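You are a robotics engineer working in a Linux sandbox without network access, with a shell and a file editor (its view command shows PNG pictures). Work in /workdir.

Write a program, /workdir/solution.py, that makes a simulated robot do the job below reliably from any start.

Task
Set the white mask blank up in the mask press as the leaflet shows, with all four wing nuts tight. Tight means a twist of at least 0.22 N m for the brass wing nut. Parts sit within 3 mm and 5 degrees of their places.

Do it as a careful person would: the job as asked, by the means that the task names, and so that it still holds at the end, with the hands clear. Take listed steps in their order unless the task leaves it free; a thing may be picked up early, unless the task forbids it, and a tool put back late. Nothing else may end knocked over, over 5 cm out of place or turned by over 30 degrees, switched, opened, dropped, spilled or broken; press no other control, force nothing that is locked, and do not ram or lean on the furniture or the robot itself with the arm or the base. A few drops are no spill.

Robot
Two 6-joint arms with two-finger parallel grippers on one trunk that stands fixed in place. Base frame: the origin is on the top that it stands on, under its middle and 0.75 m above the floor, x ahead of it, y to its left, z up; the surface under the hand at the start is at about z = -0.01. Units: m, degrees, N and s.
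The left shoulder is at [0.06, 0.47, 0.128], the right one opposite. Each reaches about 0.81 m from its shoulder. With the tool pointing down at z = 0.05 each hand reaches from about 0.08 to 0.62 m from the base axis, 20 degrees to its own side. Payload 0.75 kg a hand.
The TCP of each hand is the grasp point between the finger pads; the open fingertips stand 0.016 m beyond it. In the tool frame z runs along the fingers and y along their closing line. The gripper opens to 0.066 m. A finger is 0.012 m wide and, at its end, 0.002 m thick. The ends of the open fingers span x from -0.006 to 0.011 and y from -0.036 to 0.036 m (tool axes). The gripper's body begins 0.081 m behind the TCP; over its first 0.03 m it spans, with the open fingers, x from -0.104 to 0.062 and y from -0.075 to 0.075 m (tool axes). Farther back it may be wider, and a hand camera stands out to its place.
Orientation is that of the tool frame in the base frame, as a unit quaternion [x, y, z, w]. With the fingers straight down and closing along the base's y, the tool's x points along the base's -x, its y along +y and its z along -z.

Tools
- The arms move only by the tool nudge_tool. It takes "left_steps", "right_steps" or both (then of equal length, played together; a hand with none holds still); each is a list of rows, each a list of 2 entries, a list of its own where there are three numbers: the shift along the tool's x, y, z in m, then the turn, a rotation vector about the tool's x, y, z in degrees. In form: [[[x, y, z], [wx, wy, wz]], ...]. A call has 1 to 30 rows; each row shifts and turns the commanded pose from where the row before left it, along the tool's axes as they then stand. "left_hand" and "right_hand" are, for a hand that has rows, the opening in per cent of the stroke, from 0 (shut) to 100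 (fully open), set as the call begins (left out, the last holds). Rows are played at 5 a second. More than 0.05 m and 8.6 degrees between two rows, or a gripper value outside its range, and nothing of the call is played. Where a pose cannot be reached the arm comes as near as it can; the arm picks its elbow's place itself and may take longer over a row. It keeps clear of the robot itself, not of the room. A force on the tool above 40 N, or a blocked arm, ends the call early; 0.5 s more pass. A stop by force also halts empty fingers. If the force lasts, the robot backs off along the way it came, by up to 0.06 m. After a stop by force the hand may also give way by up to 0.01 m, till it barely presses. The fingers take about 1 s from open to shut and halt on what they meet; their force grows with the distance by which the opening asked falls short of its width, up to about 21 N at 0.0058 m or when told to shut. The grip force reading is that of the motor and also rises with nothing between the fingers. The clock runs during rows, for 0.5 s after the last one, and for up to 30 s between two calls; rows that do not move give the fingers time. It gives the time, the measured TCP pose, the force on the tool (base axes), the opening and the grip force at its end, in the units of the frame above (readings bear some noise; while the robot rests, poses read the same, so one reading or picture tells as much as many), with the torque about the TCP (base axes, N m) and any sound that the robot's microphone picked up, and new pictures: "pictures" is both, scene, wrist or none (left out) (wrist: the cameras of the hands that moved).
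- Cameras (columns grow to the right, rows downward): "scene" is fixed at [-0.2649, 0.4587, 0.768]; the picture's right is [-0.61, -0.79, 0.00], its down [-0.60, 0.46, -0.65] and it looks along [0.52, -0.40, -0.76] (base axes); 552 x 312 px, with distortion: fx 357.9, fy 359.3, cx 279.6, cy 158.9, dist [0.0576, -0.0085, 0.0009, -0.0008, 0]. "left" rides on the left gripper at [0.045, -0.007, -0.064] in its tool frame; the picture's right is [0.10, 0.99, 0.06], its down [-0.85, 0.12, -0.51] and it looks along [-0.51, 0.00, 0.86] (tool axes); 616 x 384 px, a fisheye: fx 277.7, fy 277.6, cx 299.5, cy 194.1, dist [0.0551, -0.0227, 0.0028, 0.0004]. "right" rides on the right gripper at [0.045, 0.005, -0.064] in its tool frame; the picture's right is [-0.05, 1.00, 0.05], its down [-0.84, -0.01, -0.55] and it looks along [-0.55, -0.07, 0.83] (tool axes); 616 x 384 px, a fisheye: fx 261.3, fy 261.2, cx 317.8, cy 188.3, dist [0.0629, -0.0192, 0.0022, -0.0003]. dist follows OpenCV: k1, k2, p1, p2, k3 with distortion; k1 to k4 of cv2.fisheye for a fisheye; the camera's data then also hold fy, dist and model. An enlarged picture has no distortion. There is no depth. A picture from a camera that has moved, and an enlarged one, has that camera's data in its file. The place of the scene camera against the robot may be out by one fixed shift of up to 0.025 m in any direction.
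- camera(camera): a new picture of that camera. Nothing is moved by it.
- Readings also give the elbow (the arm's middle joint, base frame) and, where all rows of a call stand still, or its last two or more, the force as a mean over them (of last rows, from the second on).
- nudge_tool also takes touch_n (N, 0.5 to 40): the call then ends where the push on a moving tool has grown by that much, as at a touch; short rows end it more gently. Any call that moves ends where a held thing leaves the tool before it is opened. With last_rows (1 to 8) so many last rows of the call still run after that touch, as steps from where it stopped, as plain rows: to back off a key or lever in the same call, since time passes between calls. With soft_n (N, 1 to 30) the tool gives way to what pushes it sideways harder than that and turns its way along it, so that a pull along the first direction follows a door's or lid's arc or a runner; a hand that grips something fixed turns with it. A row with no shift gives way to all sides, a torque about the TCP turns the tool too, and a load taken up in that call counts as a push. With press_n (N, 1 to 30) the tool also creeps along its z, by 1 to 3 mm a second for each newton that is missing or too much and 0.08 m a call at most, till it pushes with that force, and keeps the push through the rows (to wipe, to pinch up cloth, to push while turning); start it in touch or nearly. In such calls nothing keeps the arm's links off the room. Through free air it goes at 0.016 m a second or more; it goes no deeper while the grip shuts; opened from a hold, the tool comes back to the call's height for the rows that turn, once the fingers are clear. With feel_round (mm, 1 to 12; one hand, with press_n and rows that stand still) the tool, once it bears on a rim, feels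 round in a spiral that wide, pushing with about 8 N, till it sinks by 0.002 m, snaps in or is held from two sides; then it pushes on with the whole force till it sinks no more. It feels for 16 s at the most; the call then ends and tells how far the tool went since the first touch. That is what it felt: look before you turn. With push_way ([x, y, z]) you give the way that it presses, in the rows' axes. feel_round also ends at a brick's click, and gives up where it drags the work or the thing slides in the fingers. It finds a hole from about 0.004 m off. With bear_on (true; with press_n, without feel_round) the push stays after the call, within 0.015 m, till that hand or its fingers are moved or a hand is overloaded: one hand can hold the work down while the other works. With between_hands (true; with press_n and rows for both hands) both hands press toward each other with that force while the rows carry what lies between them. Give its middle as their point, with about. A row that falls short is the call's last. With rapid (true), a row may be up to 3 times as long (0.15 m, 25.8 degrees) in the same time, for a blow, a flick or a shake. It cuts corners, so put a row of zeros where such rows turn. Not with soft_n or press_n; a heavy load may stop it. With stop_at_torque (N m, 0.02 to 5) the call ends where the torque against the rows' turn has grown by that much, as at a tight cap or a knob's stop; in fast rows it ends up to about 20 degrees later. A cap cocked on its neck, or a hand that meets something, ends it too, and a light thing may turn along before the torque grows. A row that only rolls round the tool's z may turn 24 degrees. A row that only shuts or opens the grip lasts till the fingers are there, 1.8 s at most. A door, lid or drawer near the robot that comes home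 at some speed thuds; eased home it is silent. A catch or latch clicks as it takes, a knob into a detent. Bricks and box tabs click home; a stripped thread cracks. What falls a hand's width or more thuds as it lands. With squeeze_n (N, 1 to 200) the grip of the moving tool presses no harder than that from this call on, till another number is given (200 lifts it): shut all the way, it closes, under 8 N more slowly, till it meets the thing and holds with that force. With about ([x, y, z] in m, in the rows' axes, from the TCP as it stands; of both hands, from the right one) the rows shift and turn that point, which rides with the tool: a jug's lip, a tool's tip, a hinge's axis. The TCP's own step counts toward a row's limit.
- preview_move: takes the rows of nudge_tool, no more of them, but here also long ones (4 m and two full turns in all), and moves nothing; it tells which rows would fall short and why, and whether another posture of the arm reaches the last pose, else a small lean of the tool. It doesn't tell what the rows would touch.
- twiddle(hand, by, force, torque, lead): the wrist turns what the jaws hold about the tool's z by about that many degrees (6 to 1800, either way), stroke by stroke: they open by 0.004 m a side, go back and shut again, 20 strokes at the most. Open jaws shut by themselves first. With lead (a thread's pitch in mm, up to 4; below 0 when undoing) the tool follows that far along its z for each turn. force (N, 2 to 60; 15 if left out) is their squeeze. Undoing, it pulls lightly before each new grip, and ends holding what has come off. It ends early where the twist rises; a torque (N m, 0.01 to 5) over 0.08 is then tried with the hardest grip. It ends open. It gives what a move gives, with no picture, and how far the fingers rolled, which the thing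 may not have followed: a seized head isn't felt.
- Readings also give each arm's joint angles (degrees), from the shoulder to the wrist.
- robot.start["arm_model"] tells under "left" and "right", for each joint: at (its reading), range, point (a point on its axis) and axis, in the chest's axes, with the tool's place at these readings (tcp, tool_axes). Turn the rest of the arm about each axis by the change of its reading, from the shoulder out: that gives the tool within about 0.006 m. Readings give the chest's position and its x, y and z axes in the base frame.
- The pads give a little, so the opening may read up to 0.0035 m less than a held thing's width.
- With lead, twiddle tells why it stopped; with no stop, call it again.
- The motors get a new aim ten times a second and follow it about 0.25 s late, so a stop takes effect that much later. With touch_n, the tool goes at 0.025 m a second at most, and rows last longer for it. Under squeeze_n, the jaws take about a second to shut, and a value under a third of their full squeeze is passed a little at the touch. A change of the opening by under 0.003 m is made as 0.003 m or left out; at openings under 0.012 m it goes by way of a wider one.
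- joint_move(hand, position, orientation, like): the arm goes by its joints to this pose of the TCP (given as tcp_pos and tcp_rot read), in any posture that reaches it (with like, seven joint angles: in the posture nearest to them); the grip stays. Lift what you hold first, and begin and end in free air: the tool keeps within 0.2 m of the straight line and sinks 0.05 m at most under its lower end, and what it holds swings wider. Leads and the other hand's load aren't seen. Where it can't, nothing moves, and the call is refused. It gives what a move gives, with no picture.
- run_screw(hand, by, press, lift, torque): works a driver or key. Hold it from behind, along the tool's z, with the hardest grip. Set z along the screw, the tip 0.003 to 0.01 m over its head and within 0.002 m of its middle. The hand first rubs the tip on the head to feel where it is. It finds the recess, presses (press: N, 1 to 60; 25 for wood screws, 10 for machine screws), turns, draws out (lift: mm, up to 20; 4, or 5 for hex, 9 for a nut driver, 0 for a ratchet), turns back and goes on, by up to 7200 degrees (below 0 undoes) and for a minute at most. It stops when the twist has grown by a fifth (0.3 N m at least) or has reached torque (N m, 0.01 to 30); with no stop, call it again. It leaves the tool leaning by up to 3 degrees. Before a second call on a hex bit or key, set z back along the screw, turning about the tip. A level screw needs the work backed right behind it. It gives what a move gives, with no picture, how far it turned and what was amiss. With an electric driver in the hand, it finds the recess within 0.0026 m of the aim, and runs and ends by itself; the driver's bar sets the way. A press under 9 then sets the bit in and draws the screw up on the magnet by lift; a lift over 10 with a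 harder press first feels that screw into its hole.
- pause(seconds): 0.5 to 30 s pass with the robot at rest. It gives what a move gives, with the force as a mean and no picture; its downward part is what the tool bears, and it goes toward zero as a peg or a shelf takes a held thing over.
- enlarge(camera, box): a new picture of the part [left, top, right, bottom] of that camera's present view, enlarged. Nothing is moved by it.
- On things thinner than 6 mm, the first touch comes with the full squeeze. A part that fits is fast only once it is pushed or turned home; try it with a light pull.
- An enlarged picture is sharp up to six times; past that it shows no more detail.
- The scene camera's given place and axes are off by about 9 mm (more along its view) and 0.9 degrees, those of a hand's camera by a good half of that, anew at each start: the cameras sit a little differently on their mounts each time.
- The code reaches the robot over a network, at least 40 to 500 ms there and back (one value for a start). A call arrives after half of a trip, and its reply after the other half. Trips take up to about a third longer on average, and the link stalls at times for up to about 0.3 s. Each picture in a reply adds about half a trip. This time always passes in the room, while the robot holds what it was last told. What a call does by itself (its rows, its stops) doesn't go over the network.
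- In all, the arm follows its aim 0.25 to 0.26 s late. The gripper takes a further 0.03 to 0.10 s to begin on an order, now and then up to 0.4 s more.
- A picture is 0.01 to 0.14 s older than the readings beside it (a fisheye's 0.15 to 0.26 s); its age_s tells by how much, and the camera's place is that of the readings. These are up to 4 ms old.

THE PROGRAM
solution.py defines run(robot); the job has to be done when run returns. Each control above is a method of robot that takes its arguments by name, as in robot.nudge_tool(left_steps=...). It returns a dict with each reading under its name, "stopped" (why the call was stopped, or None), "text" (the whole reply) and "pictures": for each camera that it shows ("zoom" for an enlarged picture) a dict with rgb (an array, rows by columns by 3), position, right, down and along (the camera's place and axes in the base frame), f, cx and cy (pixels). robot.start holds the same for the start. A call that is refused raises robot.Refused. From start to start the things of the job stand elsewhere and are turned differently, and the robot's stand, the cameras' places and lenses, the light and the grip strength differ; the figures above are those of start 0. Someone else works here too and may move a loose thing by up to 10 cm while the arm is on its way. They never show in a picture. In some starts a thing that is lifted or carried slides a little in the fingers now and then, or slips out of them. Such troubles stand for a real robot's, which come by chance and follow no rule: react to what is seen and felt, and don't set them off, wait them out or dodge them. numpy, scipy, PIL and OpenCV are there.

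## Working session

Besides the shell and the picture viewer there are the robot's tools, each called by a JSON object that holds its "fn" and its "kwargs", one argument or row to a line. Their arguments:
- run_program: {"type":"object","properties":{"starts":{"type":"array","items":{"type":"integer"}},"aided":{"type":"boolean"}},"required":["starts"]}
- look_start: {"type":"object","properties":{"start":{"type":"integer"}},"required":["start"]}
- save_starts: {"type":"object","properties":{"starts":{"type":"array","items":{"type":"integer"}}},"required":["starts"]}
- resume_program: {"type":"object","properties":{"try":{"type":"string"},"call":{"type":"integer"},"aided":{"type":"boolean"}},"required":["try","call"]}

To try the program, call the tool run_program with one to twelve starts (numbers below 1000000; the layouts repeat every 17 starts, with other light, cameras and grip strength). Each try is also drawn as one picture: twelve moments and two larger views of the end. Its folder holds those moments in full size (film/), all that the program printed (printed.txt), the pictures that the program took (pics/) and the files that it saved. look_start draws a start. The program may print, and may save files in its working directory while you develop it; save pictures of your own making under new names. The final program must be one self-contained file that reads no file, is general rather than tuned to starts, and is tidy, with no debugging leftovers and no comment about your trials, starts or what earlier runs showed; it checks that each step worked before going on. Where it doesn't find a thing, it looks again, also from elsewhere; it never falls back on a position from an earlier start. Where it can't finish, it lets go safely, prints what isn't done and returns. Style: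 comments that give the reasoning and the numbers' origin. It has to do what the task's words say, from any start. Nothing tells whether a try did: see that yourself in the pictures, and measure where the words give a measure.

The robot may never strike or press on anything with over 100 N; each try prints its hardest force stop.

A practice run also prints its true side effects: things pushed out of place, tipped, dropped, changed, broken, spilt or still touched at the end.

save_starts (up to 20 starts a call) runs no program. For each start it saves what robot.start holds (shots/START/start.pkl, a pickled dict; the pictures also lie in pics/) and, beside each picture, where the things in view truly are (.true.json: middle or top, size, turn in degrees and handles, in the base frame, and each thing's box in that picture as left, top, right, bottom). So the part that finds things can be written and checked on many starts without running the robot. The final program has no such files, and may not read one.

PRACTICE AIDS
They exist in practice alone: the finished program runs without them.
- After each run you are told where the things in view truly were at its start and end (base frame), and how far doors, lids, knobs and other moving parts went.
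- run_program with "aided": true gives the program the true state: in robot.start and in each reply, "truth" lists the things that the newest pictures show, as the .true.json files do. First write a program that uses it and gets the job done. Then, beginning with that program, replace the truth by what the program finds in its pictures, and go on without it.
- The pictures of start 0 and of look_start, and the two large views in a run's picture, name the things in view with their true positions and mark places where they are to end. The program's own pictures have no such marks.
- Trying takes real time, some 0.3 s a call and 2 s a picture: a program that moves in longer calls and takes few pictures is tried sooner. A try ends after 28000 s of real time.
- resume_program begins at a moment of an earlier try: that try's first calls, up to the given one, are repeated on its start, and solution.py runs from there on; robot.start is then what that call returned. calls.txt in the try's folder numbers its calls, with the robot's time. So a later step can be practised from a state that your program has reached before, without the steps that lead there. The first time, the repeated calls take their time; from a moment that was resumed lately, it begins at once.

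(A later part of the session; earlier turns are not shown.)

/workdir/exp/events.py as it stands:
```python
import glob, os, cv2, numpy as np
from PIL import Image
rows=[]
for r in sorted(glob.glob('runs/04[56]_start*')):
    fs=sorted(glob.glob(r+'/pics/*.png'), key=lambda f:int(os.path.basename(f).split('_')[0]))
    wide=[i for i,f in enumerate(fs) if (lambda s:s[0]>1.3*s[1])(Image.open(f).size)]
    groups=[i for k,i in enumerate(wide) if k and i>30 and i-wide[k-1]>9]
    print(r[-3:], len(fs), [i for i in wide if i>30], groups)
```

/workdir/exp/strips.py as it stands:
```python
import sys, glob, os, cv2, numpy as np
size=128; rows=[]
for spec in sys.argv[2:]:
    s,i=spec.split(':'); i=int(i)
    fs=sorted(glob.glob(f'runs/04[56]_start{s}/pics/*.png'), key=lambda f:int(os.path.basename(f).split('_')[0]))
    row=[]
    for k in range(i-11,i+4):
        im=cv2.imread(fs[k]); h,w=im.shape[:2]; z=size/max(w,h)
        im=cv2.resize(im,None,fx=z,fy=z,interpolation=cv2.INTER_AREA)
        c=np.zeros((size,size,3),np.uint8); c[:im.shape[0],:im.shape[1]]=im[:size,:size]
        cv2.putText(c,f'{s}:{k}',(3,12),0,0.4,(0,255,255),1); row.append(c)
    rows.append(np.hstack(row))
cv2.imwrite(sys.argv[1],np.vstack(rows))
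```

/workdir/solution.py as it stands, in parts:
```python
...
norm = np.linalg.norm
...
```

{"fn": "run_program", "kwargs": {
  "starts": [340,341,342,344,346,348,350,351,353,354,355,356]
}}

```text
start 340: the program ran to its end; ended at 2351 s after 2124 calls; force stops 0; side effects: none; picture: runs/052_start340/film.png
truly, at the start (base frame, m): mask press middle [0.257, 0.002, 0.054], turned 178.0 degrees; red eye block middle [0.222, 0.169, 0.024], turned 154.0 degrees; red eye block middle [0.201, 0.378, 0.016], turned 141.0 degrees; white mask blank middle [0.358, 0.313, 0.017], turned -105.0 degrees; wooden top mould middle [0.388, -0.271, 0.034], turned 96.0 degrees; blue clamp bar middle [0.307, -0.32, 0.004], turned -168.0 degrees; blue clamp bar middle [0.244, -0.371, 0.004], turned 4.0 degrees; black collar middle [0.198, 0.207, 0.003], turned -37.0 degrees; black collar middle [0.138, 0.21, -0.005], turned -84.0 degrees; black collar middle [0.125, 0.338, -0.001], turned 96.0 degrees; black collar middle [0.159, 0.318, 0.003], turned -149.0 degrees; brass wing nut middle [0.173, 0.125, 0.009], turned 59.0 degrees; brass wing nut middle [0.245, 0.243, 0.009], turned 140.0 degrees; brass wing nut middle [0.23, 0.348, 0.009], turned -26.0 degrees; brass wing nut middle [0.181, -0.207, 0.0], turned -62.0 degrees; press project board middle [0.306, -0.025, -0.006], turned -84.0 degrees
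truly, at the end (base frame, m): mask press middle [0.256, 0.002, 0.054], turned 178.0 degrees; red eye block middle [0.219, 0.006, 0.043], turned 9.0 degrees; red eye block middle [0.293, 0.004, 0.043], turned -12.0 degrees; white mask blank middle [0.256, -0.002, 0.045], turned 178.0 degrees; wooden top mould middle [0.255, 0.001, 0.06], turned 178.0 degrees; blue clamp bar middle [0.18, 0.004, 0.08], turned 178.0 degrees; blue clamp bar middle [0.331, 0.0, 0.08], turned -2.0 degrees; black collar middle [0.183, 0.072, 0.09], turned -160.0 degrees; black collar middle [0.178, -0.063, 0.09], turned -99.0 degrees; black collar middle [0.328, -0.069, 0.091], turned 69.0 degrees; black collar middle [0.333, 0.067, 0.091], turned 81.0 degrees; brass wing nut middle [0.178, -0.064, 0.105], turned -29.0 degrees; brass wing nut middle [0.182, 0.073, 0.105], turned 12.0 degrees; brass wing nut middle [0.334, 0.067, 0.106], turned -126.0 degrees; brass wing nut middle [0.329, -0.069, 0.105], turned -143.0 degrees; purple ribbon reel middle [0.203, -0.779, -0.002], turned -84.0 degrees
The mask is in the press and all four wing nuts are tight.

start 341: the program ran to its end; ended at 2518 s after 1762 calls; force stops 0; side effects: none; picture: runs/052_start341/film.png
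truly, at the start (base frame, m): mask press middle [0.265, -0.074, 0.066], turned -88.0 degrees; red eye block middle [0.24, 0.339, 0.026], turned -96.0 degrees; red eye block middle [0.144, -0.061, 0.026], turned 112.0 degrees; white mask blank middle [0.426, 0.286, 0.022], turned -83.0 degrees; wooden top mould middle [0.355, -0.319, 0.044], turned 92.0 degrees; blue clamp bar middle [0.266, -0.363, 0.014], turned -172.0 degrees; blue clamp bar middle [0.213, -0.356, 0.014], turned 179.0 degrees; black collar middle [0.261, 0.073, 0.013], turned -4.0 degrees; black collar middle [0.258, 0.177, 0.013], turned -100.0 degrees; black collar middle [0.193, 0.119, 0.013], turned 65.0 degrees; black collar middle [0.259, 0.27, 0.013], turned -52.0 degrees; brass wing nut middle [0.075, 0.017, 0.01], turned 87.0 degrees; brass wing nut middle [0.134, 0.333, 0.01], turned 128.0 degrees; brass wing nut middle [0.185, 0.235, 0.018], turned 23.0 degrees; brass wing nut middle [0.147, -0.153, 0.01], turned 90.0 degrees; press project board middle [0.288, -0.074, 0.003], turned -88.0 degrees
truly, at the end (base frame, m): mask press middle [0.265, -0.074, 0.066], turned -89.0 degrees; red eye block middle [0.26, -0.035, 0.055], turned 81.0 degrees; red eye block middle [0.262, -0.113, 0.055], turned 102.0 degrees; white mask blank middle [0.268, -0.074, 0.057], turned -89.0 degrees; wooden top mould middle [0.265, -0.074, 0.073], turned -89.0 degrees; blue clamp bar middle [0.265, -0.155, 0.093], turned 91.0 degrees; blue clamp bar middle [0.263, 0.005, 0.093], turned -89.0 degrees; black collar middle [0.195, -0.156, 0.104], turned -91.0 degrees; black collar middle [0.334, 0.007, 0.104], turned 8.0 degrees; black collar middle [0.191, 0.004, 0.104], turned -96.0 degrees; black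 collar middle [0.339, -0.153, 0.104], turned 47.0 degrees; brass wing nut middle [0.338, -0.153, 0.12], turned -76.0 degrees; brass wing nut middle [0.335, 0.007, 0.12], turned -103.0 degrees; brass wing nut middle [0.191, 0.004, 0.12], turned -141.0 degrees; brass wing nut middle [0.195, -0.156, 0.12], turned 71.0 degrees; purple ribbon reel middle [0.132, -0.819, 0.007], turned -88.0 degrees
The mask is in the press and all four wing nuts are tight.

start 342: the program ran to its end; ended at 2709 s after 1881 calls; force stops 0; side effects: none; picture: runs/052_start342/film.png
truly, at the start (base frame, m): mask press middle [0.314, 0.038, 0.055], turned -83.0 degrees; red eye block middle [0.205, 0.182, 0.027], turned -17.0 degrees; red eye block middle [0.263, 0.335, 0.027], turned 122.0 degrees; white mask blank middle [0.371, 0.305, 0.023], turned 130.0 degrees; wooden top mould middle [0.378, -0.187, 0.036], turned 105.0 degrees; blue clamp bar middle [0.3, -0.239, 0.007], turned -174.0 degrees; blue clamp bar middle [0.205, -0.239, 0.006], turned -50.0 degrees; black collar middle [0.278, 0.241, 0.006], turned 134.0 degrees; black collar middle [0.316, 0.461, -0.003], turned -36.0 degrees; black collar middle [0.174, 0.119, -0.003], turned -133.0 degrees; black collar middle [0.232, 0.402, 0.006], turned -138.0 degrees; brass wing nut middle [0.17, 0.235, 0.003], turned -68.0 degrees; brass wing nut middle [0.282, 0.409, 0.011], turned 107.0 degrees; brass wing nut middle [0.176, 0.362, 0.011], turned -158.0 degrees; brass wing nut middle [0.497, -0.236, -0.001], turned -73.0 degrees; purple ribbon reel middle [0.192, -0.701, 0.001], turned -86.0 degrees
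truly, at the end (base frame, m): mask press middle [0.313, 0.039, 0.055], turned -83.0 degrees; red eye block middle [0.305, 0.074, 0.045], turned -93.0 degrees; red eye block middle [0.314, 0.002, 0.045], turned 108.0 degrees; white mask blank middle [0.316, 0.039, 0.047], turned -83.0 degrees; wooden top mould middle [0.313, 0.039, 0.062], turned -83.0 degrees; blue clamp bar middle [0.323, -0.034, 0.082], turned -83.0 degrees; blue clamp bar middle [0.304, 0.113, 0.081], turned 97.0 degrees; black collar middle [0.237, 0.104, 0.091], turned -155.0 degrees; black collar middle [0.37, 0.122, 0.091], turned 161.0 degrees; black collar middle [0.389, -0.027, 0.092], turned 170.0 degrees; black collar middle [0.256, -0.043, 0.092], turned 17.0 degrees; brass wing nut middle [0.256, -0.044, 0.107], turned 85.0 degrees; brass wing nut middle [0.237, 0.104, 0.106], turned -132.0 degrees; brass wing nut middle [0.37, 0.121, 0.106], turned 50.0 degrees; brass wing nut middle [0.389, -0.027, 0.107], turned -101.0 degrees; purple ribbon reel middle [0.192, -0.701, 0.001], turned -86.0 degrees
The mask is in the press and all four wing nuts are tight.

start 344: the program ran to its end; ended at 2399 s after 1899 calls; force stops 0; side effects: none; picture: runs/052_start344/film.png
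truly, at the start (base frame, m): mask press middle [0.267, -0.055, 0.06], turned -10.0 degrees; red eye block middle [0.25, 0.117, 0.03], turned 47.0 degrees; red eye block middle [0.257, 0.168, 0.03], turned -167.0 degrees; white mask blank middle [0.387, 0.336, 0.022], turned 118.0 degrees; wooden top mould middle [0.412, -0.339, 0.036], turned -86.0 degrees; blue clamp bar middle [0.273, -0.316, 0.01], turned -2.0 degrees; blue clamp bar middle [0.211, -0.327, 0.01], turned 176.0 degrees; black collar middle [0.173, 0.142, 0.009], turned 102.0 degrees; black collar middle [0.159, 0.225, 0.0], turned 136.0 degrees; black collar middle [0.238, 0.209, 0.009], turned 175.0 degrees; black collar middle [0.161, 0.353, 0.0], turned -41.0 degrees; brass wing nut middle [0.309, 0.198, 0.015], turned 10.0 degrees; brass wing nut middle [0.295, 0.308, 0.015], turned 56.0 degrees; brass wing nut middle [0.257, 0.356, 0.006], turned -128.0 degrees; brass wing nut middle [0.286, 0.059, 0.015], turned -49.0 degrees; press project board middle [0.301, -0.042, 0.0], turned -90.0 degrees
truly, at the end (base frame, m): mask press middle [0.271, -0.054, 0.06], turned -14.0 degrees; red eye block middle [0.233, -0.048, 0.05], turned -25.0 degrees; red eye block middle [0.306, -0.066, 0.05], turned -3.0 degrees; white mask blank middle [0.272, -0.05, 0.052], turned -14.0 degrees; wooden top mould middle [0.271, -0.054, 0.067], turned -14.0 degrees; blue clamp bar middle [0.196, -0.035, 0.087], turned -14.0 degrees; blue clamp bar middle [0.345, -0.073, 0.087], turned 166.0 degrees; black collar middle [0.213, 0.033, 0.098], turned -111.0 degrees; black collar middle [0.329, -0.14, 0.098], turned 55.0 degrees; black collar middle [0.363, -0.005, 0.098], turned -47.0 degrees; black collar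 middle [0.179, -0.102, 0.098], turned 148.0 degrees; brass wing nut middle [0.213, 0.033, 0.113], turned 98.0 degrees; brass wing nut middle [0.363, -0.005, 0.113], turned -127.0 degrees; brass wing nut middle [0.179, -0.102, 0.113], turned 58.0 degrees; brass wing nut middle [0.329, -0.14, 0.113], turned 65.0 degrees; purple ribbon reel middle [0.121, -0.782, 0.003], turned -90.0 degrees
The mask is in the press and all four wing nuts are tight.

start 346: the program ran to its end; ended at 2388 s after 3369 calls; force stops 0; side effects: none; picture: runs/052_start346/film.png
truly, at the start (base frame, m): mask press middle [0.292, -0.064, 0.066], turned -93.0 degrees; red eye block middle [0.237, 0.118, 0.035], turned 135.0 degrees; red eye block middle [0.134, -0.039, 0.009], turned -103.0 degrees; white mask blank middle [0.354, 0.194, 0.031], turned 88.0 degrees; wooden top mould middle [0.366, -0.307, 0.045], turned 99.0 degrees; blue clamp bar middle [0.256, -0.349, 0.014], turned -178.0 degrees; blue clamp bar middle [0.213, -0.336, 0.014], turned -178.0 degrees; black collar middle [0.17, -0.154, 0.009], turned 75.0 degrees; black collar middle [0.154, 0.318, 0.005], turned 127.0 degrees; black collar middle [0.213, 0.345, 0.005], turned -145.0 degrees; black collar middle [0.231, 0.285, 0.013], turned 34.0 degrees; brass wing nut middle [0.439, 0.192, 0.01], turned -83.0 degrees; brass wing nut middle [0.239, 0.192, 0.019], turned 166.0 degrees; brass wing nut middle [0.363, 0.335, 0.01], turned 143.0 degrees; brass wing nut middle [0.158, -0.236, 0.007], turned -88.0 degrees; press project board middle [0.301, -0.062, 0.004], turned -88.0 degrees
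truly, at the end (base frame, m): mask press middle [0.291, -0.064, 0.066], turned -93.0 degrees; red eye block middle [0.29, -0.025, 0.055], turned -105.0 degrees; red eye block middle [0.285, -0.102, 0.055], turned 98.0 degrees; white mask blank middle [0.295, -0.064, 0.057], turned -93.0 degrees; wooden top mould middle [0.291, -0.063, 0.073], turned -93.0 degrees; blue clamp bar middle [0.286, -0.142, 0.094], turned 87.0 degrees; blue clamp bar middle [0.297, 0.016, 0.093], turned -93.0 degrees; black collar middle [0.358, -0.146, 0.104], turned -131.0 degrees; black collar middle [0.216, -0.138, 0.104], turned -43.0 degrees; black collar middle [0.367, 0.012, 0.104], turned -19.0 degrees; black collar middle [0.225, 0.02, 0.104], turned 123.0 degrees; brass wing nut middle [0.367, 0.012, 0.119], turned 160.0 degrees; brass wing nut middle [0.225, 0.019, 0.119], turned 3.0 degrees; brass wing nut middle [0.216, -0.139, 0.12], turned -174.0 degrees; brass wing nut middle [0.358, -0.147, 0.12], turned 171.0 degrees; purple ribbon reel middle [0.16, -0.807, 0.008], turned -87.0 degrees
The mask is in the press and all four wing nuts are tight.

start 348: the program ran to its end; ended at 2372 s after 1696 calls; force stops 0; side effects: none; picture: runs/052_start348/film.png
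truly, at the start (base frame, m): mask press middle [0.292, 0.091, 0.062], turned 166.0 degrees; red eye block middle [0.311, 0.353, 0.034], turned 153.0 degrees; red eye block middle [0.332, 0.254, 0.034], turned -13.0 degrees; white mask blank middle [0.434, 0.324, 0.03], turned 84.0 degrees; wooden top mould middle [0.378, -0.213, 0.043], turned 101.0 degrees; blue clamp bar middle [0.282, -0.22, 0.014], turned 11.0 degrees; blue clamp bar middle [0.214, -0.288, 0.014], turned 158.0 degrees; black collar middle [0.253, 0.244, 0.013], turned 161.0 degrees; black collar middle [0.315, 0.222, 0.013], turned 67.0 degrees; black collar middle [0.338, 0.438, 0.013], turned 159.0 degrees; black collar middle [0.301, 0.392, 0.013], turned -18.0 degrees; brass wing nut middle [0.366, 0.414, 0.019], turned 8.0 degrees; brass wing nut middle [0.224, 0.314, 0.01], turned -130.0 degrees; brass wing nut middle [0.278, 0.446, 0.019], turned -173.0 degrees; brass wing nut middle [0.2, -0.089, 0.01], turned 103.0 degrees; purple ribbon reel middle [0.13, -0.669, 0.008], turned -93.0 degrees
truly, at the end (base frame, m): mask press middle [0.29, 0.094, 0.062], turned 165.0 degrees; red eye block middle [0.326, 0.088, 0.052], turned 155.0 degrees; red eye block middle [0.256, 0.106, 0.051], turned -3.0 degrees; wooden top mould middle [0.29, 0.093, 0.068], turned 165.0 degrees; blue clamp bar middle [0.217, 0.112, 0.087], turned -15.0 degrees; blue clamp bar middle [0.362, 0.076, 0.089], turned -15.0 degrees; black collar middle [0.345, 0.009, 0.099], turned 55.0 degrees; black collar middle [0.234, 0.177, 0.097], turned -98.0 degrees; black collar middle [0.379, 0.139, 0.099], turned 35.0 degrees; black collar middle [0.2, 0.048, 0.097], turned 144.0 degrees; brass wing nut middle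 [0.234, 0.178, 0.112], turned -137.0 degrees; brass wing nut middle [0.378, 0.14, 0.114], turned -161.0 degrees; brass wing nut middle [0.2, 0.047, 0.111], turned 43.0 degrees; brass wing nut middle [0.344, 0.01, 0.113], turned 27.0 degrees; purple ribbon reel middle [0.13, -0.669, 0.008], turned -93.0 degrees; blue gem packet middle [0.036, -0.659, 0.008], turned -87.0 degrees
The mask is in the press and all four wing nuts are tight.

start 350: the program ran to its end; ended at 2414 s after 1760 calls; force stops 0; side effects: none; picture: runs/052_start350/film.png
truly, at the start (base frame, m): mask press middle [0.285, -0.023, 0.06], turned -83.0 degrees; red eye block middle [0.247, 0.186, 0.03], turned 145.0 degrees; red eye block middle [0.118, 0.242, 0.005], turned 107.0 degrees; white mask blank middle [0.406, 0.278, 0.023], turned 6.0 degrees; wooden top mould middle [0.389, -0.269, 0.04], turned 101.0 degrees; blue clamp bar middle [0.292, -0.314, 0.011], turned -174.0 degrees; blue clamp bar middle [0.214, -0.303, 0.011], turned -1.0 degrees; black collar middle [0.196, 0.191, 0.01], turned -118.0 degrees; black collar middle [0.318, 0.355, 0.01], turned 88.0 degrees; black collar middle [0.227, 0.326, 0.01], turned -69.0 degrees; black collar middle [0.264, 0.379, 0.001], turned -13.0 degrees; brass wing nut middle [0.164, 0.371, 0.006], turned 17.0 degrees; brass wing nut middle [0.22, 0.275, 0.015], turned -164.0 degrees; brass wing nut middle [0.285, 0.222, 0.015], turned -153.0 degrees; brass wing nut middle [0.291, -0.18, 0.015], turned 114.0 degrees; press project board middle [0.307, -0.027, 0.001], turned -84.0 degrees
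truly, at the end (base frame, m): mask press middle [0.284, -0.024, 0.06], turned -83.0 degrees; red eye block middle [0.276, 0.013, 0.049], turned 86.0 degrees; red eye block middle [0.285, -0.061, 0.049], turned -72.0 degrees; wooden top mould middle [0.284, -0.024, 0.066], turned -83.0 degrees; blue clamp bar middle [0.276, 0.051, 0.086], turned -83.0 degrees; blue clamp bar middle [0.294, -0.099, 0.086], turned -84.0 degrees; black collar middle [0.361, -0.09, 0.096], turned -102.0 degrees; black collar middle [0.207, 0.043, 0.096], turned -25.0 degrees; black collar middle [0.343, 0.059, 0.096], turned 130.0 degrees; black collar middle [0.226, -0.107, 0.096], turned 42.0 degrees; brass wing nut middle [0.361, -0.091, 0.111], turned 146.0 degrees; brass wing nut middle [0.343, 0.059, 0.111], turned 148.0 degrees; brass wing nut middle [0.208, 0.043, 0.111], turned 148.0 degrees; brass wing nut middle [0.226, -0.107, 0.111], turned 146.0 degrees; purple ribbon reel middle [0.211, -0.783, 0.004], turned -84.0 degrees; blue gem packet middle [0.116, -0.788, 0.004], turned -78.0 degrees
The mask is in the press and all four wing nuts are tight.

start 351: the program ran to its end; ended at 1801 s after 1656 calls; force stops 0; side effects: none; picture: runs/052_start351/film.png
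truly, at the start (base frame, m): mask press middle [0.314, -0.073, 0.058], turned -86.0 degrees; red eye block middle [0.303, 0.132, 0.029], turned 155.0 degrees; red eye block middle [0.159, 0.339, 0.004], turned -122.0 degrees; white mask blank middle [0.387, 0.169, 0.026], turned 83.0 degrees; wooden top mould middle [0.505, -0.415, 0.034], turned -179.0 degrees; blue clamp bar middle [0.291, -0.377, 0.009], turned 18.0 degrees; blue clamp bar middle [0.235, -0.419, 0.009], turned -169.0 degrees; black collar middle [0.186, -0.007, 0.0], turned 140.0 degrees; black collar middle [0.183, 0.05, 0.0], turned 85.0 degrees; black collar middle [0.351, 0.299, 0.008], turned 16.0 degrees; black collar middle [0.208, 0.21, 0.008], turned 12.0 degrees; brass wing nut middle [0.203, 0.141, 0.014], turned 102.0 degrees; brass wing nut middle [0.306, 0.285, 0.014], turned 98.0 degrees; brass wing nut middle [0.182, 0.259, 0.005], turned -73.0 degrees; brass wing nut middle [0.228, -0.232, 0.014], turned -158.0 degrees; press project board middle [0.335, -0.072, 0.0], turned -86.0 degrees
truly, at the end (base frame, m): mask press middle [0.313, -0.073, 0.058], turned -87.0 degrees; red eye block middle [0.307, -0.037, 0.048], turned -96.0 degrees; red eye block middle [0.311, -0.11, 0.048], turned -76.0 degrees; white mask blank middle [0.317, -0.073, 0.051], turned -87.0 degrees; wooden top mould middle [0.313, -0.074, 0.066], turned -87.0 degrees; blue clamp bar middle [0.318, -0.148, 0.086], turned -87.0 degrees; blue clamp bar middle [0.309, 0.001, 0.085], turned -87.0 degrees; black collar middle [0.25, -0.152, 0.096], turned -101.0 degrees; black collar middle [0.241, -0.003, 0.096], turned 57.0 degrees; black collar middle [0.375, 0.005, 0.096], turned 105.0 degrees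; black collar middle [0.384, -0.144, 0.096], turned 32.0 degrees; brass wing nut middle [0.242, -0.003, 0.11], turned -90.0 degrees; brass wing nut middle [0.376, 0.005, 0.11], turned -110.0 degrees; brass wing nut middle [0.384, -0.144, 0.11], turned -62.0 degrees; brass wing nut middle [0.25, -0.152, 0.11], turned -56.0 degrees; purple ribbon reel middle [0.2, -0.825, 0.003], turned -87.0 degrees
The mask is in the press and all four wing nuts are tight.

start 353: the program ran to its end; ended at 2367 s after 1870 calls; force stops 0; side effects: none; picture: runs/052_start353/film.png
truly, at the start (base frame, m): mask press middle [0.273, -0.075, 0.063], turned -89.0 degrees; red eye block middle [0.253, 0.077, 0.033], turned 120.0 degrees; red eye block middle [0.259, 0.135, 0.033], turned -87.0 degrees; white mask blank middle [0.357, 0.176, 0.03], turned 70.0 degrees; wooden top mould middle [0.347, -0.4, 0.038], turned -94.0 degrees; blue clamp bar middle [0.257, -0.343, 0.013], turned 172.0 degrees; blue clamp bar middle [0.201, -0.371, 0.013], turned 175.0 degrees; black collar middle [0.275, 0.228, 0.012], turned -161.0 degrees; black collar middle [0.147, 0.03, 0.003], turned -98.0 degrees; black collar middle [0.194, 0.155, 0.012], turned 130.0 degrees; black collar middle [0.333, 0.305, 0.012], turned 155.0 degrees; brass wing nut middle [0.241, 0.296, 0.017], turned -96.0 degrees; brass wing nut middle [0.182, 0.337, 0.009], turned -142.0 degrees; brass wing nut middle [0.181, 0.182, 0.017], turned 163.0 degrees; brass wing nut middle [0.44, -0.347, 0.009], turned 23.0 degrees; press project board middle [0.294, -0.075, 0.003], turned -89.0 degrees
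truly, at the end (base frame, m): mask press middle [0.272, -0.074, 0.063], turned -89.0 degrees; red eye block middle [0.269, -0.112, 0.052], turned 102.0 degrees; red eye block middle [0.267, -0.036, 0.052], turned 81.0 degrees; white mask blank middle [0.276, -0.074, 0.055], turned -89.0 degrees; wooden top mould middle [0.272, -0.074, 0.07], turned -89.0 degrees; blue clamp bar middle [0.273, -0.151, 0.09], turned 92.0 degrees; blue clamp bar middle [0.27, 0.004, 0.09], turned -88.0 degrees; black collar middle [0.34, 0.005, 0.101], turned -11.0 degrees; black collar middle [0.205, -0.153, 0.101], turned 51.0 degrees; black collar middle [0.201, 0.001, 0.101], turned 9.0 degrees; black collar middle [0.344, -0.149, 0.101], turned 11.0 degrees; brass wing nut middle [0.34, 0.005, 0.116], turned 172.0 degrees; brass wing nut middle [0.344, -0.15, 0.116], turned -14.0 degrees; brass wing nut middle [0.201, 0.002, 0.116], turned -175.0 degrees; brass wing nut middle [0.205, -0.153, 0.116], turned -178.0 degrees; purple ribbon reel middle [0.13, -0.819, 0.007], turned 91.0 degrees
The mask is in the press and all four wing nuts are tight.

start 354: the program ran to its end; ended at 2730 s after 1923 calls; force stops 0; side effects: none; picture: runs/052_start354/film.png
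truly, at the start (base frame, m): mask press middle [0.252, -0.049, 0.057], turned -86.0 degrees; red eye block middle [0.275, 0.095, 0.029], turned -177.0 degrees; red eye block middle [0.146, 0.167, 0.004], turned 61.0 degrees; white mask blank middle [0.38, 0.176, 0.026], turned 99.0 degrees; wooden top mould middle [0.392, -0.301, 0.038], turned 97.0 degrees; blue clamp bar middle [0.313, -0.337, 0.01], turned 180.0 degrees; blue clamp bar middle [0.19, -0.337, 0.008], turned 70.0 degrees; black collar middle [0.187, 0.215, 0.009], turned -160.0 degrees; black collar middle [0.266, 0.25, 0.009], turned 76.0 degrees; black collar middle [0.323, 0.357, 0.001], turned -123.0 degrees; black collar middle [0.223, 0.082, 0.009], turned -64.0 degrees; brass wing nut middle [0.266, 0.185, 0.014], turned 40.0 degrees; brass wing nut middle [0.203, 0.261, 0.014], turned 15.0 degrees; brass wing nut middle [0.181, 0.338, 0.006], turned 3.0 degrees; brass wing nut middle [0.276, -0.217, 0.014], turned 36.0 degrees; press project board middle [0.321, -0.056, 0.0], turned -85.0 degrees
truly, at the end (base frame, m): mask press middle [0.248, -0.044, 0.057], turned -86.0 degrees; red eye block middle [0.242, -0.008, 0.047], turned -97.0 degrees; red eye block middle [0.247, -0.08, 0.047], turned 105.0 degrees; white mask blank middle [0.252, -0.044, 0.049], turned -86.0 degrees; wooden top mould middle [0.248, -0.044, 0.064], turned -86.0 degrees; blue clamp bar middle [0.252, -0.119, 0.083], turned 94.0 degrees; blue clamp bar middle [0.243, 0.03, 0.083], turned -86.0 degrees; black collar middle [0.308, 0.034, 0.094], turned 101.0 degrees; black collar middle [0.176, 0.025, 0.092], turned 118.0 degrees; black collar middle [0.187, -0.123, 0.092], turned -94.0 degrees; black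 collar middle [0.318, -0.113, 0.094], turned 10.0 degrees; brass wing nut middle [0.176, 0.025, 0.106], turned -88.0 degrees; brass wing nut middle [0.308, 0.034, 0.109], turned -93.0 degrees; brass wing nut middle [0.319, -0.113, 0.108], turned 54.0 degrees; brass wing nut middle [0.186, -0.122, 0.106], turned -115.0 degrees; purple ribbon reel middle [0.203, -0.808, 0.003], turned -85.0 degrees
The mask is in the press and all four wing nuts are tight.

start 355: the program ran to its end; ended at 2386 s after 1844 calls; force stops 0; side effects: none; picture: runs/052_start355/film.png
truly, at the start (base frame, m): mask press middle [0.26, 0.086, 0.057], turned -95.0 degrees; red eye block middle [0.189, 0.277, 0.028], turned 6.0 degrees; red eye block middle [0.246, 0.359, 0.028], turned -30.0 degrees; white mask blank middle [0.366, 0.311, 0.024], turned 86.0 degrees; wooden top mould middle [0.322, -0.174, 0.037], turned 80.0 degrees; blue clamp bar middle [0.208, -0.198, 0.008], turned 7.0 degrees; blue clamp bar middle [0.129, -0.259, 0.008], turned 155.0 degrees; black collar middle [0.141, -0.063, 0.007], turned -52.0 degrees; black collar middle [0.454, 0.488, -0.001], turned -124.0 degrees; black collar middle [0.166, 0.175, 0.007], turned -2.0 degrees; black collar middle [0.219, 0.425, 0.007], turned -149.0 degrees; brass wing nut middle [0.211, 0.466, 0.013], turned 90.0 degrees; brass wing nut middle [0.279, 0.256, 0.013], turned -79.0 degrees; brass wing nut middle [0.287, 0.506, 0.004], turned -50.0 degrees; brass wing nut middle [0.153, 0.063, 0.013], turned 88.0 degrees; press project board middle [0.283, 0.084, -0.002], turned -95.0 degrees
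truly, at the end (base frame, m): mask press middle [0.259, 0.089, 0.057], turned -96.0 degrees; red eye block middle [0.259, 0.125, 0.046], turned -106.0 degrees; red eye block middle [0.252, 0.053, 0.046], turned -85.0 degrees; wooden top mould middle [0.259, 0.088, 0.063], turned -96.0 degrees; blue clamp bar middle [0.252, 0.014, 0.082], turned 84.0 degrees; blue clamp bar middle [0.266, 0.162, 0.083], turned -96.0 degrees; black collar middle [0.185, 0.022, 0.092], turned -58.0 degrees; black collar middle [0.2, 0.169, 0.093], turned 151.0 degrees; black collar middle [0.317, 0.007, 0.092], turned 1.0 degrees; black collar middle [0.333, 0.155, 0.093], turned 102.0 degrees; brass wing nut middle [0.317, 0.008, 0.107], turned 125.0 degrees; brass wing nut middle [0.333, 0.155, 0.107], turned 54.0 degrees; brass wing nut middle [0.2, 0.169, 0.107], turned 49.0 degrees; brass wing nut middle [0.185, 0.022, 0.107], turned -13.0 degrees; purple ribbon reel middle [0.069, -0.628, 0.002], turned -94.0 degrees; blue gem packet middle [-0.026, -0.616, 0.001], turned -88.0 degrees
The mask is in the press and all four wing nuts are tight.

start 356: the program ran to its end; ended at 2252 s after 1664 calls; force stops 0; side effects: none; picture: runs/052_start356/film.png
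truly, at the start (base frame, m): mask press middle [0.285, -0.052, 0.058], turned -85.0 degrees; red eye block middle [0.209, 0.091, 0.029], turned -40.0 degrees; red eye block middle [0.272, 0.114, 0.029], turned 67.0 degrees; white mask blank middle [0.347, 0.213, 0.026], turned 84.0 degrees; wooden top mould middle [0.401, -0.363, 0.034], turned -62.0 degrees; blue clamp bar middle [0.287, -0.314, 0.009], turned -164.0 degrees; blue clamp bar middle [0.235, -0.324, 0.009], turned -167.0 degrees; black collar middle [0.17, 0.354, 0.0], turned 147.0 degrees; black collar middle [0.219, 0.355, 0.0], turned -120.0 degrees; black collar middle [0.141, 0.237, 0.0], turned 26.0 degrees; black collar middle [0.26, 0.312, 0.008], turned 137.0 degrees; brass wing nut middle [0.198, 0.19, 0.014], turned 161.0 degrees; brass wing nut middle [0.342, 0.35, 0.007], turned -66.0 degrees; brass wing nut middle [0.238, 0.266, 0.014], turned -134.0 degrees; brass wing nut middle [0.181, -0.197, 0.005], turned -98.0 degrees; press project board middle [0.306, -0.05, 0.0], turned -85.0 degrees
truly, at the end (base frame, m): mask press middle [0.283, -0.05, 0.058], turned -85.0 degrees; red eye block middle [0.276, -0.014, 0.048], turned -95.0 degrees; red eye block middle [0.282, -0.087, 0.048], turned 106.0 degrees; white mask blank middle [0.287, -0.05, 0.05], turned -85.0 degrees; wooden top mould middle [0.283, -0.05, 0.065], turned -85.0 degrees; blue clamp bar middle [0.289, -0.126, 0.085], turned 95.0 degrees; blue clamp bar middle [0.277, 0.025, 0.085], turned -85.0 degrees; black collar middle [0.358, -0.119, 0.095], turned -49.0 degrees; black collar middle [0.344, 0.031, 0.095], turned -20.0 degrees; black collar middle [0.209, 0.018, 0.095], turned -153.0 degrees; brass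 wing nut middle [0.209, 0.019, 0.11], turned -11.0 degrees; brass wing nut middle [0.222, -0.131, 0.11], turned 51.0 degrees; brass wing nut middle [0.344, 0.031, 0.11], turned -14.0 degrees; brass wing nut middle [0.357, -0.119, 0.11], turned -135.0 degrees; purple ribbon reel middle [0.193, -0.802, 0.003], turned -85.0 degrees; blue gem packet middle [0.098, -0.805, 0.003], turned -79.0 degrees
The mask is in the press and all four wing nuts are tight.
```

```bash
cd /workdir && cmp solution.py keep_final_v2.py && echo final-intact; grep -v '#dev' src/i_nuts.py | grep -v '^$'; awk '/def tighten/,/def do/' src/j_job.py | grep -v '#dev'; tail -92 runs/052_start351/calls.txt | awk '{printf "%s:%s:%s ", $1, int($2), substr($4,1,1)}'
```

```text
final-intact
# ---------------------------------------------------------------------------
# Turning a wing nut. A pinch slips at not much more than the twist that is
# asked for, so the fingers stand on both sides of the wings and push them
# round like a fork, half a turn at a time.
# ---------------------------------------------------------------------------
PITCH = 1.25                           # of an M8 thread
THREAD = 6.5                           # a nut that is slipped on stops this far over its collar, give or take 1.5
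SHORT = 2.0                            # mm from tight; the stack is pressed together in the last one
LASH = 30                              # degrees of roll before the fingers meet the wings
TWIST = 0.45                           # N m by the motor; its gears may lose a quarter, and 0.22 are asked for
class Wrench:
    """An arm at work on one nut."""
    def __init__(self, scene, seat):
        self.scene, self.seat, self.nut = scene, seat, seat.part
        # Any narrower, and a finger could get into the notch between the wings and hook one.
        self.fork = Grip((0, 0, 9 * scene.scale), 23 * scene.scale, yaw=-20, pinch=(0, 0, 15))
        self.turned, self.tight = 0.0, False
        self.idle = [0.16]             # N m that the wrist reads while the nut runs freely
        self.arm, self.end = max(itertools.product(scene.arms, range(80, 161, 10)), key=lambda way: self.merit(*way))
    def merit(self, arm, end):
        """How well an arm does strokes that end at this roll: the hand's bracket swings wide."""
        hands = [self.hand(arm, roll) for roll in np.linspace(end - 250, end, 11)]
        if (slack := min(map(arm.slack, hands))) < 0:
            return slack
        return min(slack, 25) + 4 * min(Thing(arm.palm, hand).gap(self.scene.obstacles()) for hand in hands)
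    def hand(self, arm, roll):
        """The hand with the wrist's axis on the nut, at a roll of the wrist."""
        hand = self.nut.pose @ self.fork.pose
        return hand @ turned(z=roll - arm.side * arm.joints_for(hand)[5])
    @property
    def start(self):
        """The roll at which the fork goes over the wings, 70 to 250 degrees before the strokes' end."""
        wings = self.arm.side * self.arm.joints_for(self.nut.pose @ self.fork.pose)[5]
        return self.end - 70 - (self.end - 70 - wings) % 180
    @property
    def gap(self):
        """How far the nut was last seen over its place."""
        return self.nut.pose[2, 3] - self.seat.at(-THREAD * self.scene.scale)[2, 3]
    def sight(self):
        """Measures where the nut is and how its wings stand."""
        nut = self.nut
        view = self.arm.zoom(nut.corners, 40)
        T = sweep(view, nut.shape, spun(nut.pose, nut.shape.middle, range(-90, 90, 5)), 10, nut.kind.cell)[0][1]
        fit = Fit([view], nut.shape, T, 2, (3, 3, 1.5, 0.05, 0.05, 5))
        if fit.score < 0.6:
            raise Trouble("a wing nut is not seen on its stud")
        self.turned -= heading((nut.back @ fit.pose)[:3, 0])
        nut.put(fit.pose)
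    def engage(self, offset):
        """Puts the fork over the wings, with the nut `offset` along the tool's x."""
        arm = self.arm
        arm.roll(self.start - arm.rolled)
        goal = self.hand(arm, self.start) @ shifted(-offset)
        if norm((inv(goal) @ arm.hand)[:3, 3] * (1, 1, 0.6)) > 1.8:
            arm.settle(goal, 1.2, 5)
            arm.relax()
        arm.grip(self.fork.width)
    def release(self, rolled):
        """Backs the fork off, opens it, and sees how far the nut has followed a roll."""
        angle = max(rolled - LASH, 0)
        self.turned += angle
        self.nut.put(self.nut.pose @ pose(-UP * PITCH * angle / 360, -UP * angle))
        self.arm.roll(-LASH)
        self.arm.grip(WINGSPAN * self.scene.scale + 16)
        if self.arm.adrift:
            self.arm.anchor()
        self.sight()
    def stroke(self, angle, pace):
        """Runs the nut on by up to half a turn; gives whether it is still free."""
        arm = self.arm
        self.engage(0)
        start = arm.rolled
        free = arm.roll(min(min(angle, 180) + LASH, self.end - start), pace, stop_at_torque=0.2)
        if free:
            self.idle.append(arm.reading("wrist_torque")[2])
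        self.release(arm.rolled - start)
        return free
    def pull_up(self):
        """Raises the twist in small steps; gives whether it came to TWIST with the nut down on its collar."""
        arm, twist = self.arm, 0.0
        self.engage(4)                 # the fingers' middle, so that both wings are pushed alike
        start = arm.rolled
        arm.roll(LASH - 5)
        while twist < TWIST and arm.rolled < min(start + 95, self.end + 8):
            arm.roll(np.clip((TWIST - twist) / 0.06, 2.5, 8))        # the twist grows by up to 0.06 N m a degree
            twist = arm.reading("wrist_torque")[2] - np.median(self.idle)
        self.release(arm.rolled - start)
        return twist >= TWIST and self.gap < SHORT + 0.5
    def turn(self, total, pace):
        """Turns the nut till it is tight or has come to `total` degrees since it was slipped on."""
        scene, arm = self.scene, self.arm
        arm.grip(STROKE)
        scene.travel(arm, arm.raised(self.hand(arm, self.start), self.nut.high[2] + 40))
        scene.track_press(arm.glance())
        self.sight()
        arm.slide(shifted(z=2) @ self.hand(arm, self.start), 8)
        free = not self.tight
        while free and total - self.turned > 15:
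            free = self.stroke(total - self.turned, pace)
        self.tight = not free and self.pull_up()
        arm.slide(arm.raised(arm.hand, self.nut.high[2] + 40), 8)
        scene.track_press(arm.glance())
    def tighten(self, wrenches):
        """Crosswise and by turns: a nut that bears on its bar alone levers the other end
        up seven times as far. So all four threads are started first, and then the nuts
        are run to just over their collars. Each one that is pulled up shifts the load on
        the others, so it ends with a round in which all take the full twist and hardly turn."""
        for wrench in wrenches:
            if wrench.turned < 630 and not wrench.tight:
                wrench.turn(720, 23)
        for wrench in wrenches:
            if wrench.gap > SHORT + PITCH / 2 and not wrench.tight:
                wrench.turn(wrench.turned + 360 * (wrench.gap - SHORT) / PITCH, 23)
        if max(wrench.gap for wrench in wrenches) > SHORT + 2 * PITCH:
            raise Trouble("a wing nut does not run down its stud")
        firm = 0
        for wrench in wrenches * 10:
            before = wrench.turned
            wrench.turn(before + 180, 8)       # slowly, as the stop comes late and the press would turn along
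            firm = wrench.tight * (firm + 1 if wrench.turned - before < 12 else 1)
            if firm == len(wrenches):
                return
        raise Trouble("the wing nuts do not all come tight")

    def do(self):
1565:1696:n 1566:1697:n 1567:1698:n 1568:1699:n 1569:1699:n 1570:1700:n 1571:1703:n 1572:1705:n 1573:1706:n 1574:1708:n 1575:1708:j 1576:1709:n 1577:1709:e 1578:1710:n 1579:1711:n 1580:1712:n 1581:1713:n 1582:1714:n 1583:1714:n 1584:1715:n 1585:1717:n 1586:1718:n 1587:1719:n 1588:1720:n 1589:1721:n 1590:1722:n 1591:1723:n 1592:1724:n 1593:1724:e 1594:1726:n 1595:1727:n 1596:1727:e 1597:1728:n 1598:1734:n 1599:1735:n 1600:1735:e 1601:1736:n 1602:1736:e 1603:1738:n 1604:1738:n 1605:1740:n 1606:1742:n 1607:1743:n 1608:1745:n 1609:1746:j 1610:1747:n 1611:1747:e 1612:1748:n 1613:1749:n 1614:1749:n 1615:1750:n 1616:1752:n 1617:1753:n 1618:1754:n 1619:1755:n 1620:1756:n 1621:1758:n 1622:1759:n 1623:1759:e 1624:1760:n 1625:1761:n 1626:1761:e 1627:1763:n 1628:1767:n 1629:1770:n 1630:1771:n 1631:1771:e 1632:1772:n 1633:1772:e 1634:1774:n 1635:1775:n 1636:1776:n 1637:1777:n 1638:1778:n 1639:1778:n 1640:1779:n 1641:1781:n 1642:1782:n 1643:1784:n 1644:1785:n 1645:1786:n 1646:1788:n 1647:1789:j 1648:1789:n 1649:1790:e 1650:1791:n 1651:1792:n 1652:1792:e 1653:1794:n 1654:1796:n 1655:1797:n 1656:1801:n 
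```

```bash
cd /workdir && cat > exp/probe.py <<'E'
import numpy as np
def run(robot):
    s=robot.start; h=min(('left','right'),key=lambda h:s[h+'_tcp_pos'][2]); p=np.array(s[h+'_tcp_pos'][:2])
    def roll(a):
        r=robot.nudge_tool(**{h+'_steps':[[[0,0,0],[0,0,a]]]},pictures='both')
        nuts=[t for t in r['truth'] if 'nut' in t['name']]; n=min(nuts,key=lambda t:np.linalg.norm(np.array(t['centre'][:2])-p))
        k=next(k for k in n if 'yaw' in k or 'turn' in k); pr=[t[k] for t in r['truth'] if t['name']=='mask press']
        return r[h+'_wrist_torque'][2], n[k], pr[:1]
    print(h,'width',s[h+'_width'],'torque at resume',s[h+'_wrist_torque'][2])
    print('back',roll(-22))
    out=[]
    for _ in range(12):
        out.append(roll(2.5))
        if out[-1][0]>0.75: break
    print(out)
E
cp exp/probe.py solution.py
```

```text
(no output)
```

{"fn": "resume_program", "kwargs": {
  "try": "052_start351",
  "call": 1644,
  "aided": true
}}

```text
start 351: the program ran to its end; ended at 1799 s after 13 calls; force stops 0; side effects: mp nut3 is still touched; picture: runs/053_start351/film.png
truly, at the start (base frame, m): mask press middle [0.314, -0.073, 0.058], turned -86.0 degrees; red eye block middle [0.303, 0.132, 0.029], turned 155.0 degrees; red eye block middle [0.159, 0.339, 0.004], turned -122.0 degrees; white mask blank middle [0.387, 0.169, 0.026], turned 83.0 degrees; wooden top mould middle [0.505, -0.415, 0.034], turned -179.0 degrees; blue clamp bar middle [0.291, -0.377, 0.009], turned 18.0 degrees; blue clamp bar middle [0.235, -0.419, 0.009], turned -169.0 degrees; black collar middle [0.186, -0.007, 0.0], turned 140.0 degrees; black collar middle [0.183, 0.05, 0.0], turned 85.0 degrees; black collar middle [0.351, 0.299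, 0.008], turned 16.0 degrees; black collar middle [0.208, 0.21, 0.008], turned 12.0 degrees; brass wing nut middle [0.203, 0.141, 0.014], turned 102.0 degrees; brass wing nut middle [0.306, 0.285, 0.014], turned 98.0 degrees; brass wing nut middle [0.182, 0.259, 0.005], turned -73.0 degrees; brass wing nut middle [0.228, -0.232, 0.014], turned -158.0 degrees; press project board middle [0.335, -0.072, 0.0], turned -86.0 degrees
truly, at the end (base frame, m): mask press middle [0.313, -0.073, 0.058], turned -87.0 degrees; red eye block middle [0.307, -0.037, 0.048], turned -96.0 degrees; red eye block middle [0.311, -0.11, 0.048], turned -76.0 degrees; white mask blank middle [0.317, -0.073, 0.051], turned -87.0 degrees; wooden top mould middle [0.313, -0.074, 0.066], turned -87.0 degrees; blue clamp bar middle [0.318, -0.148, 0.086], turned -87.0 degrees; blue clamp bar middle [0.309, 0.001, 0.085], turned -87.0 degrees; black collar middle [0.25, -0.152, 0.096], turned -101.0 degrees; black collar middle [0.241, -0.003, 0.096], turned 57.0 degrees; black collar middle [0.375, 0.005, 0.096], turned 105.0 degrees; black collar middle [0.384, -0.144, 0.096], turned 32.0 degrees; brass wing nut middle [0.242, -0.003, 0.11], turned -90.0 degrees; brass wing nut middle [0.376, 0.005, 0.11], turned -110.0 degrees; brass wing nut middle [0.384, -0.144, 0.11], turned -62.0 degrees; brass wing nut middle [0.25, -0.152, 0.11], turned -66.0 degrees; press project board middle [0.335, -0.072, 0.0], turned -86.0 degrees
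right width 0.0245 torque at resume 0.67
back (-0.03, -56.0, [-87.0])
[(0.17, -56.0, [-87.0]), (0.08, -56.0, [-87.0]), (0.17, -56.0, [-87.0]), (0.11, -56.0, [-87.0]), (0.16, -56.0, [-87.0]), (0.18, -56.0, [-87.0]), (0.47, -56.0, [-87.0]), (0.69, -57.0, [-87.0]), (0.67, -59.0, [-87.0]), (0.71, -61.0, [-87.0]), (0.75, -64.0, [-87.0]), (0.74, -66.0, [-87.0])]
```

{"fn": "resume_program", "kwargs": {
  "try": "052_start351",
  "call": 1619,
  "aided": true
}}

```text
start 351: the program ran to its end; ended at 1763 s after 8 calls; force stops 0; side effects: mp nut1 is still touched; picture: runs/054_start351/film.png
truly, at the start (base frame, m): mask press middle [0.314, -0.073, 0.058], turned -86.0 degrees; red eye block middle [0.303, 0.132, 0.029], turned 155.0 degrees; red eye block middle [0.159, 0.339, 0.004], turned -122.0 degrees; white mask blank middle [0.387, 0.169, 0.026], turned 83.0 degrees; wooden top mould middle [0.505, -0.415, 0.034], turned -179.0 degrees; blue clamp bar middle [0.291, -0.377, 0.009], turned 18.0 degrees; blue clamp bar middle [0.235, -0.419, 0.009], turned -169.0 degrees; black collar middle [0.186, -0.007, 0.0], turned 140.0 degrees; black collar middle [0.183, 0.05, 0.0], turned 85.0 degrees; black collar middle [0.351, 0.299, 0.008], turned 16.0 degrees; black collar middle [0.208, 0.21, 0.008], turned 12.0 degrees; brass wing nut middle [0.203, 0.141, 0.014], turned 102.0 degrees; brass wing nut middle [0.306, 0.285, 0.014], turned 98.0 degrees; brass wing nut middle [0.182, 0.259, 0.005], turned -73.0 degrees; brass wing nut middle [0.228, -0.232, 0.014], turned -158.0 degrees; press project board middle [0.335, -0.072, 0.0], turned -86.0 degrees
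truly, at the end (base frame, m): mask press middle [0.313, -0.073, 0.058], turned -87.0 degrees; red eye block middle [0.307, -0.037, 0.048], turned -96.0 degrees; red eye block middle [0.311, -0.11, 0.048], turned -76.0 degrees; wooden top mould middle [0.313, -0.074, 0.066], turned -87.0 degrees; blue clamp bar middle [0.318, -0.148, 0.086], turned -87.0 degrees; blue clamp bar middle [0.309, 0.001, 0.085], turned -87.0 degrees; black collar middle [0.25, -0.152, 0.096], turned -101.0 degrees; black collar middle [0.375, 0.005, 0.096], turned 105.0 degrees; black collar middle [0.384, -0.143, 0.096], turned 32.0 degrees; brass wing nut middle [0.242, -0.003, 0.11], turned -90.0 degrees; brass wing nut middle [0.376, 0.005, 0.11], turned -110.0 degrees; brass wing nut middle [0.384, -0.144, 0.11], turned -62.0 degrees; brass wing nut middle [0.25, -0.152, 0.11], turned -53.0 degrees; press project board middle [0.335, -0.072, 0.0], turned -86.0 degrees; press leaflet middle [0.583, -0.052, 0.128], turned -89.0 degrees; purple ribbon reel middle [0.2, -0.825, 0.003], turned -87.0 degrees
left width 0.0248 torque at resume 0.84
back (-0.1, -110.0, [-87.0])
[(0.08, -110.0, [-87.0]), (0.1, -110.0, [-87.0]), (0.13, -110.0, [-87.0]), (0.1, -110.0, [-87.0]), (0.16, -110.0, [-87.0]), (0.18, -110.0, [-87.0]), (0.93, -110.0, [-87.0])]
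```

```bash
cd /workdir && cp keep_final_v2.py solution.py && cmp solution.py runs/052_start356/solution.py && echo restored; sed -i 's/04\[56\]_start/052_start/' exp/events.py exp/strips.py; ./py exp/events.py | sed -E 's/^([0-9]+) [0-9]+ \[.*\] (\[.*\])$/\1 \2/' | tr '\n' ' '
```

```text
restored
340 [74] 341 [] 342 [] 344 [] 346 [59] 348 [93] 350 [92] 351 [] 353 [] 354 [127] 355 [117] 356 [] 
```

```bash
cd /workdir && ./py exp/strips.py /tmp/s3.png 340:74 346:59 348:93 350:92 354:127 355:117; cmp solution.py runs/052_start340/solution.py && echo "solution.py is the tested final file"; ./py exp/events.py | sed -E 's/^([0-9]+) [0-9]+ \[(.*)\] \[.*\]$/\1 \2/' | awk -F'[ ,]+' '{printf "%s:", $1; for(i=2;i<=NF;i++) if($i>55) printf " %s",$i; printf "; "}'
```

```text
solution.py is the tested final file
340: 74; 341:; 342:; 344:; 346: 59 66; 348: 93; 350: 92; 351:; 353:; 354: 127; 355: 117 126 135; 356:; 
```

View /tmp/s3.png

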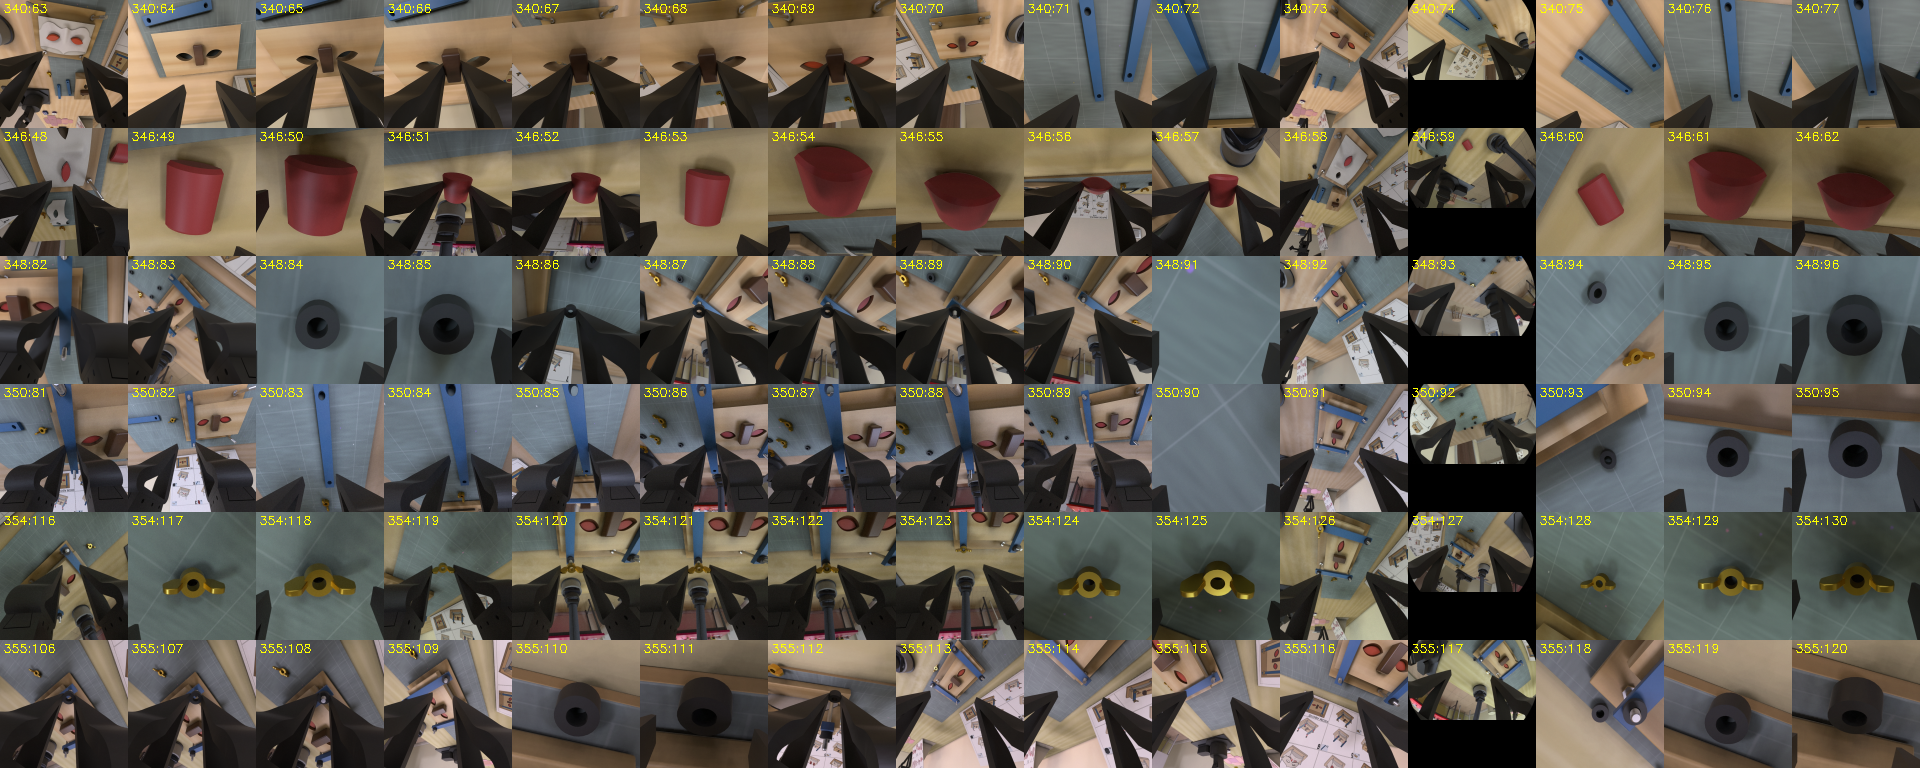

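```bash
cd /workdir && cmp solution.py runs/052_start356/solution.py && echo "identical to the tested file" && grep -c -E "note\(|show\(|#dev|open\(|imwrite|pickle" solution.py; grep -n "^def run" solution.py
```

```text
identical to the tested file
0
2050:def run(robot):
```

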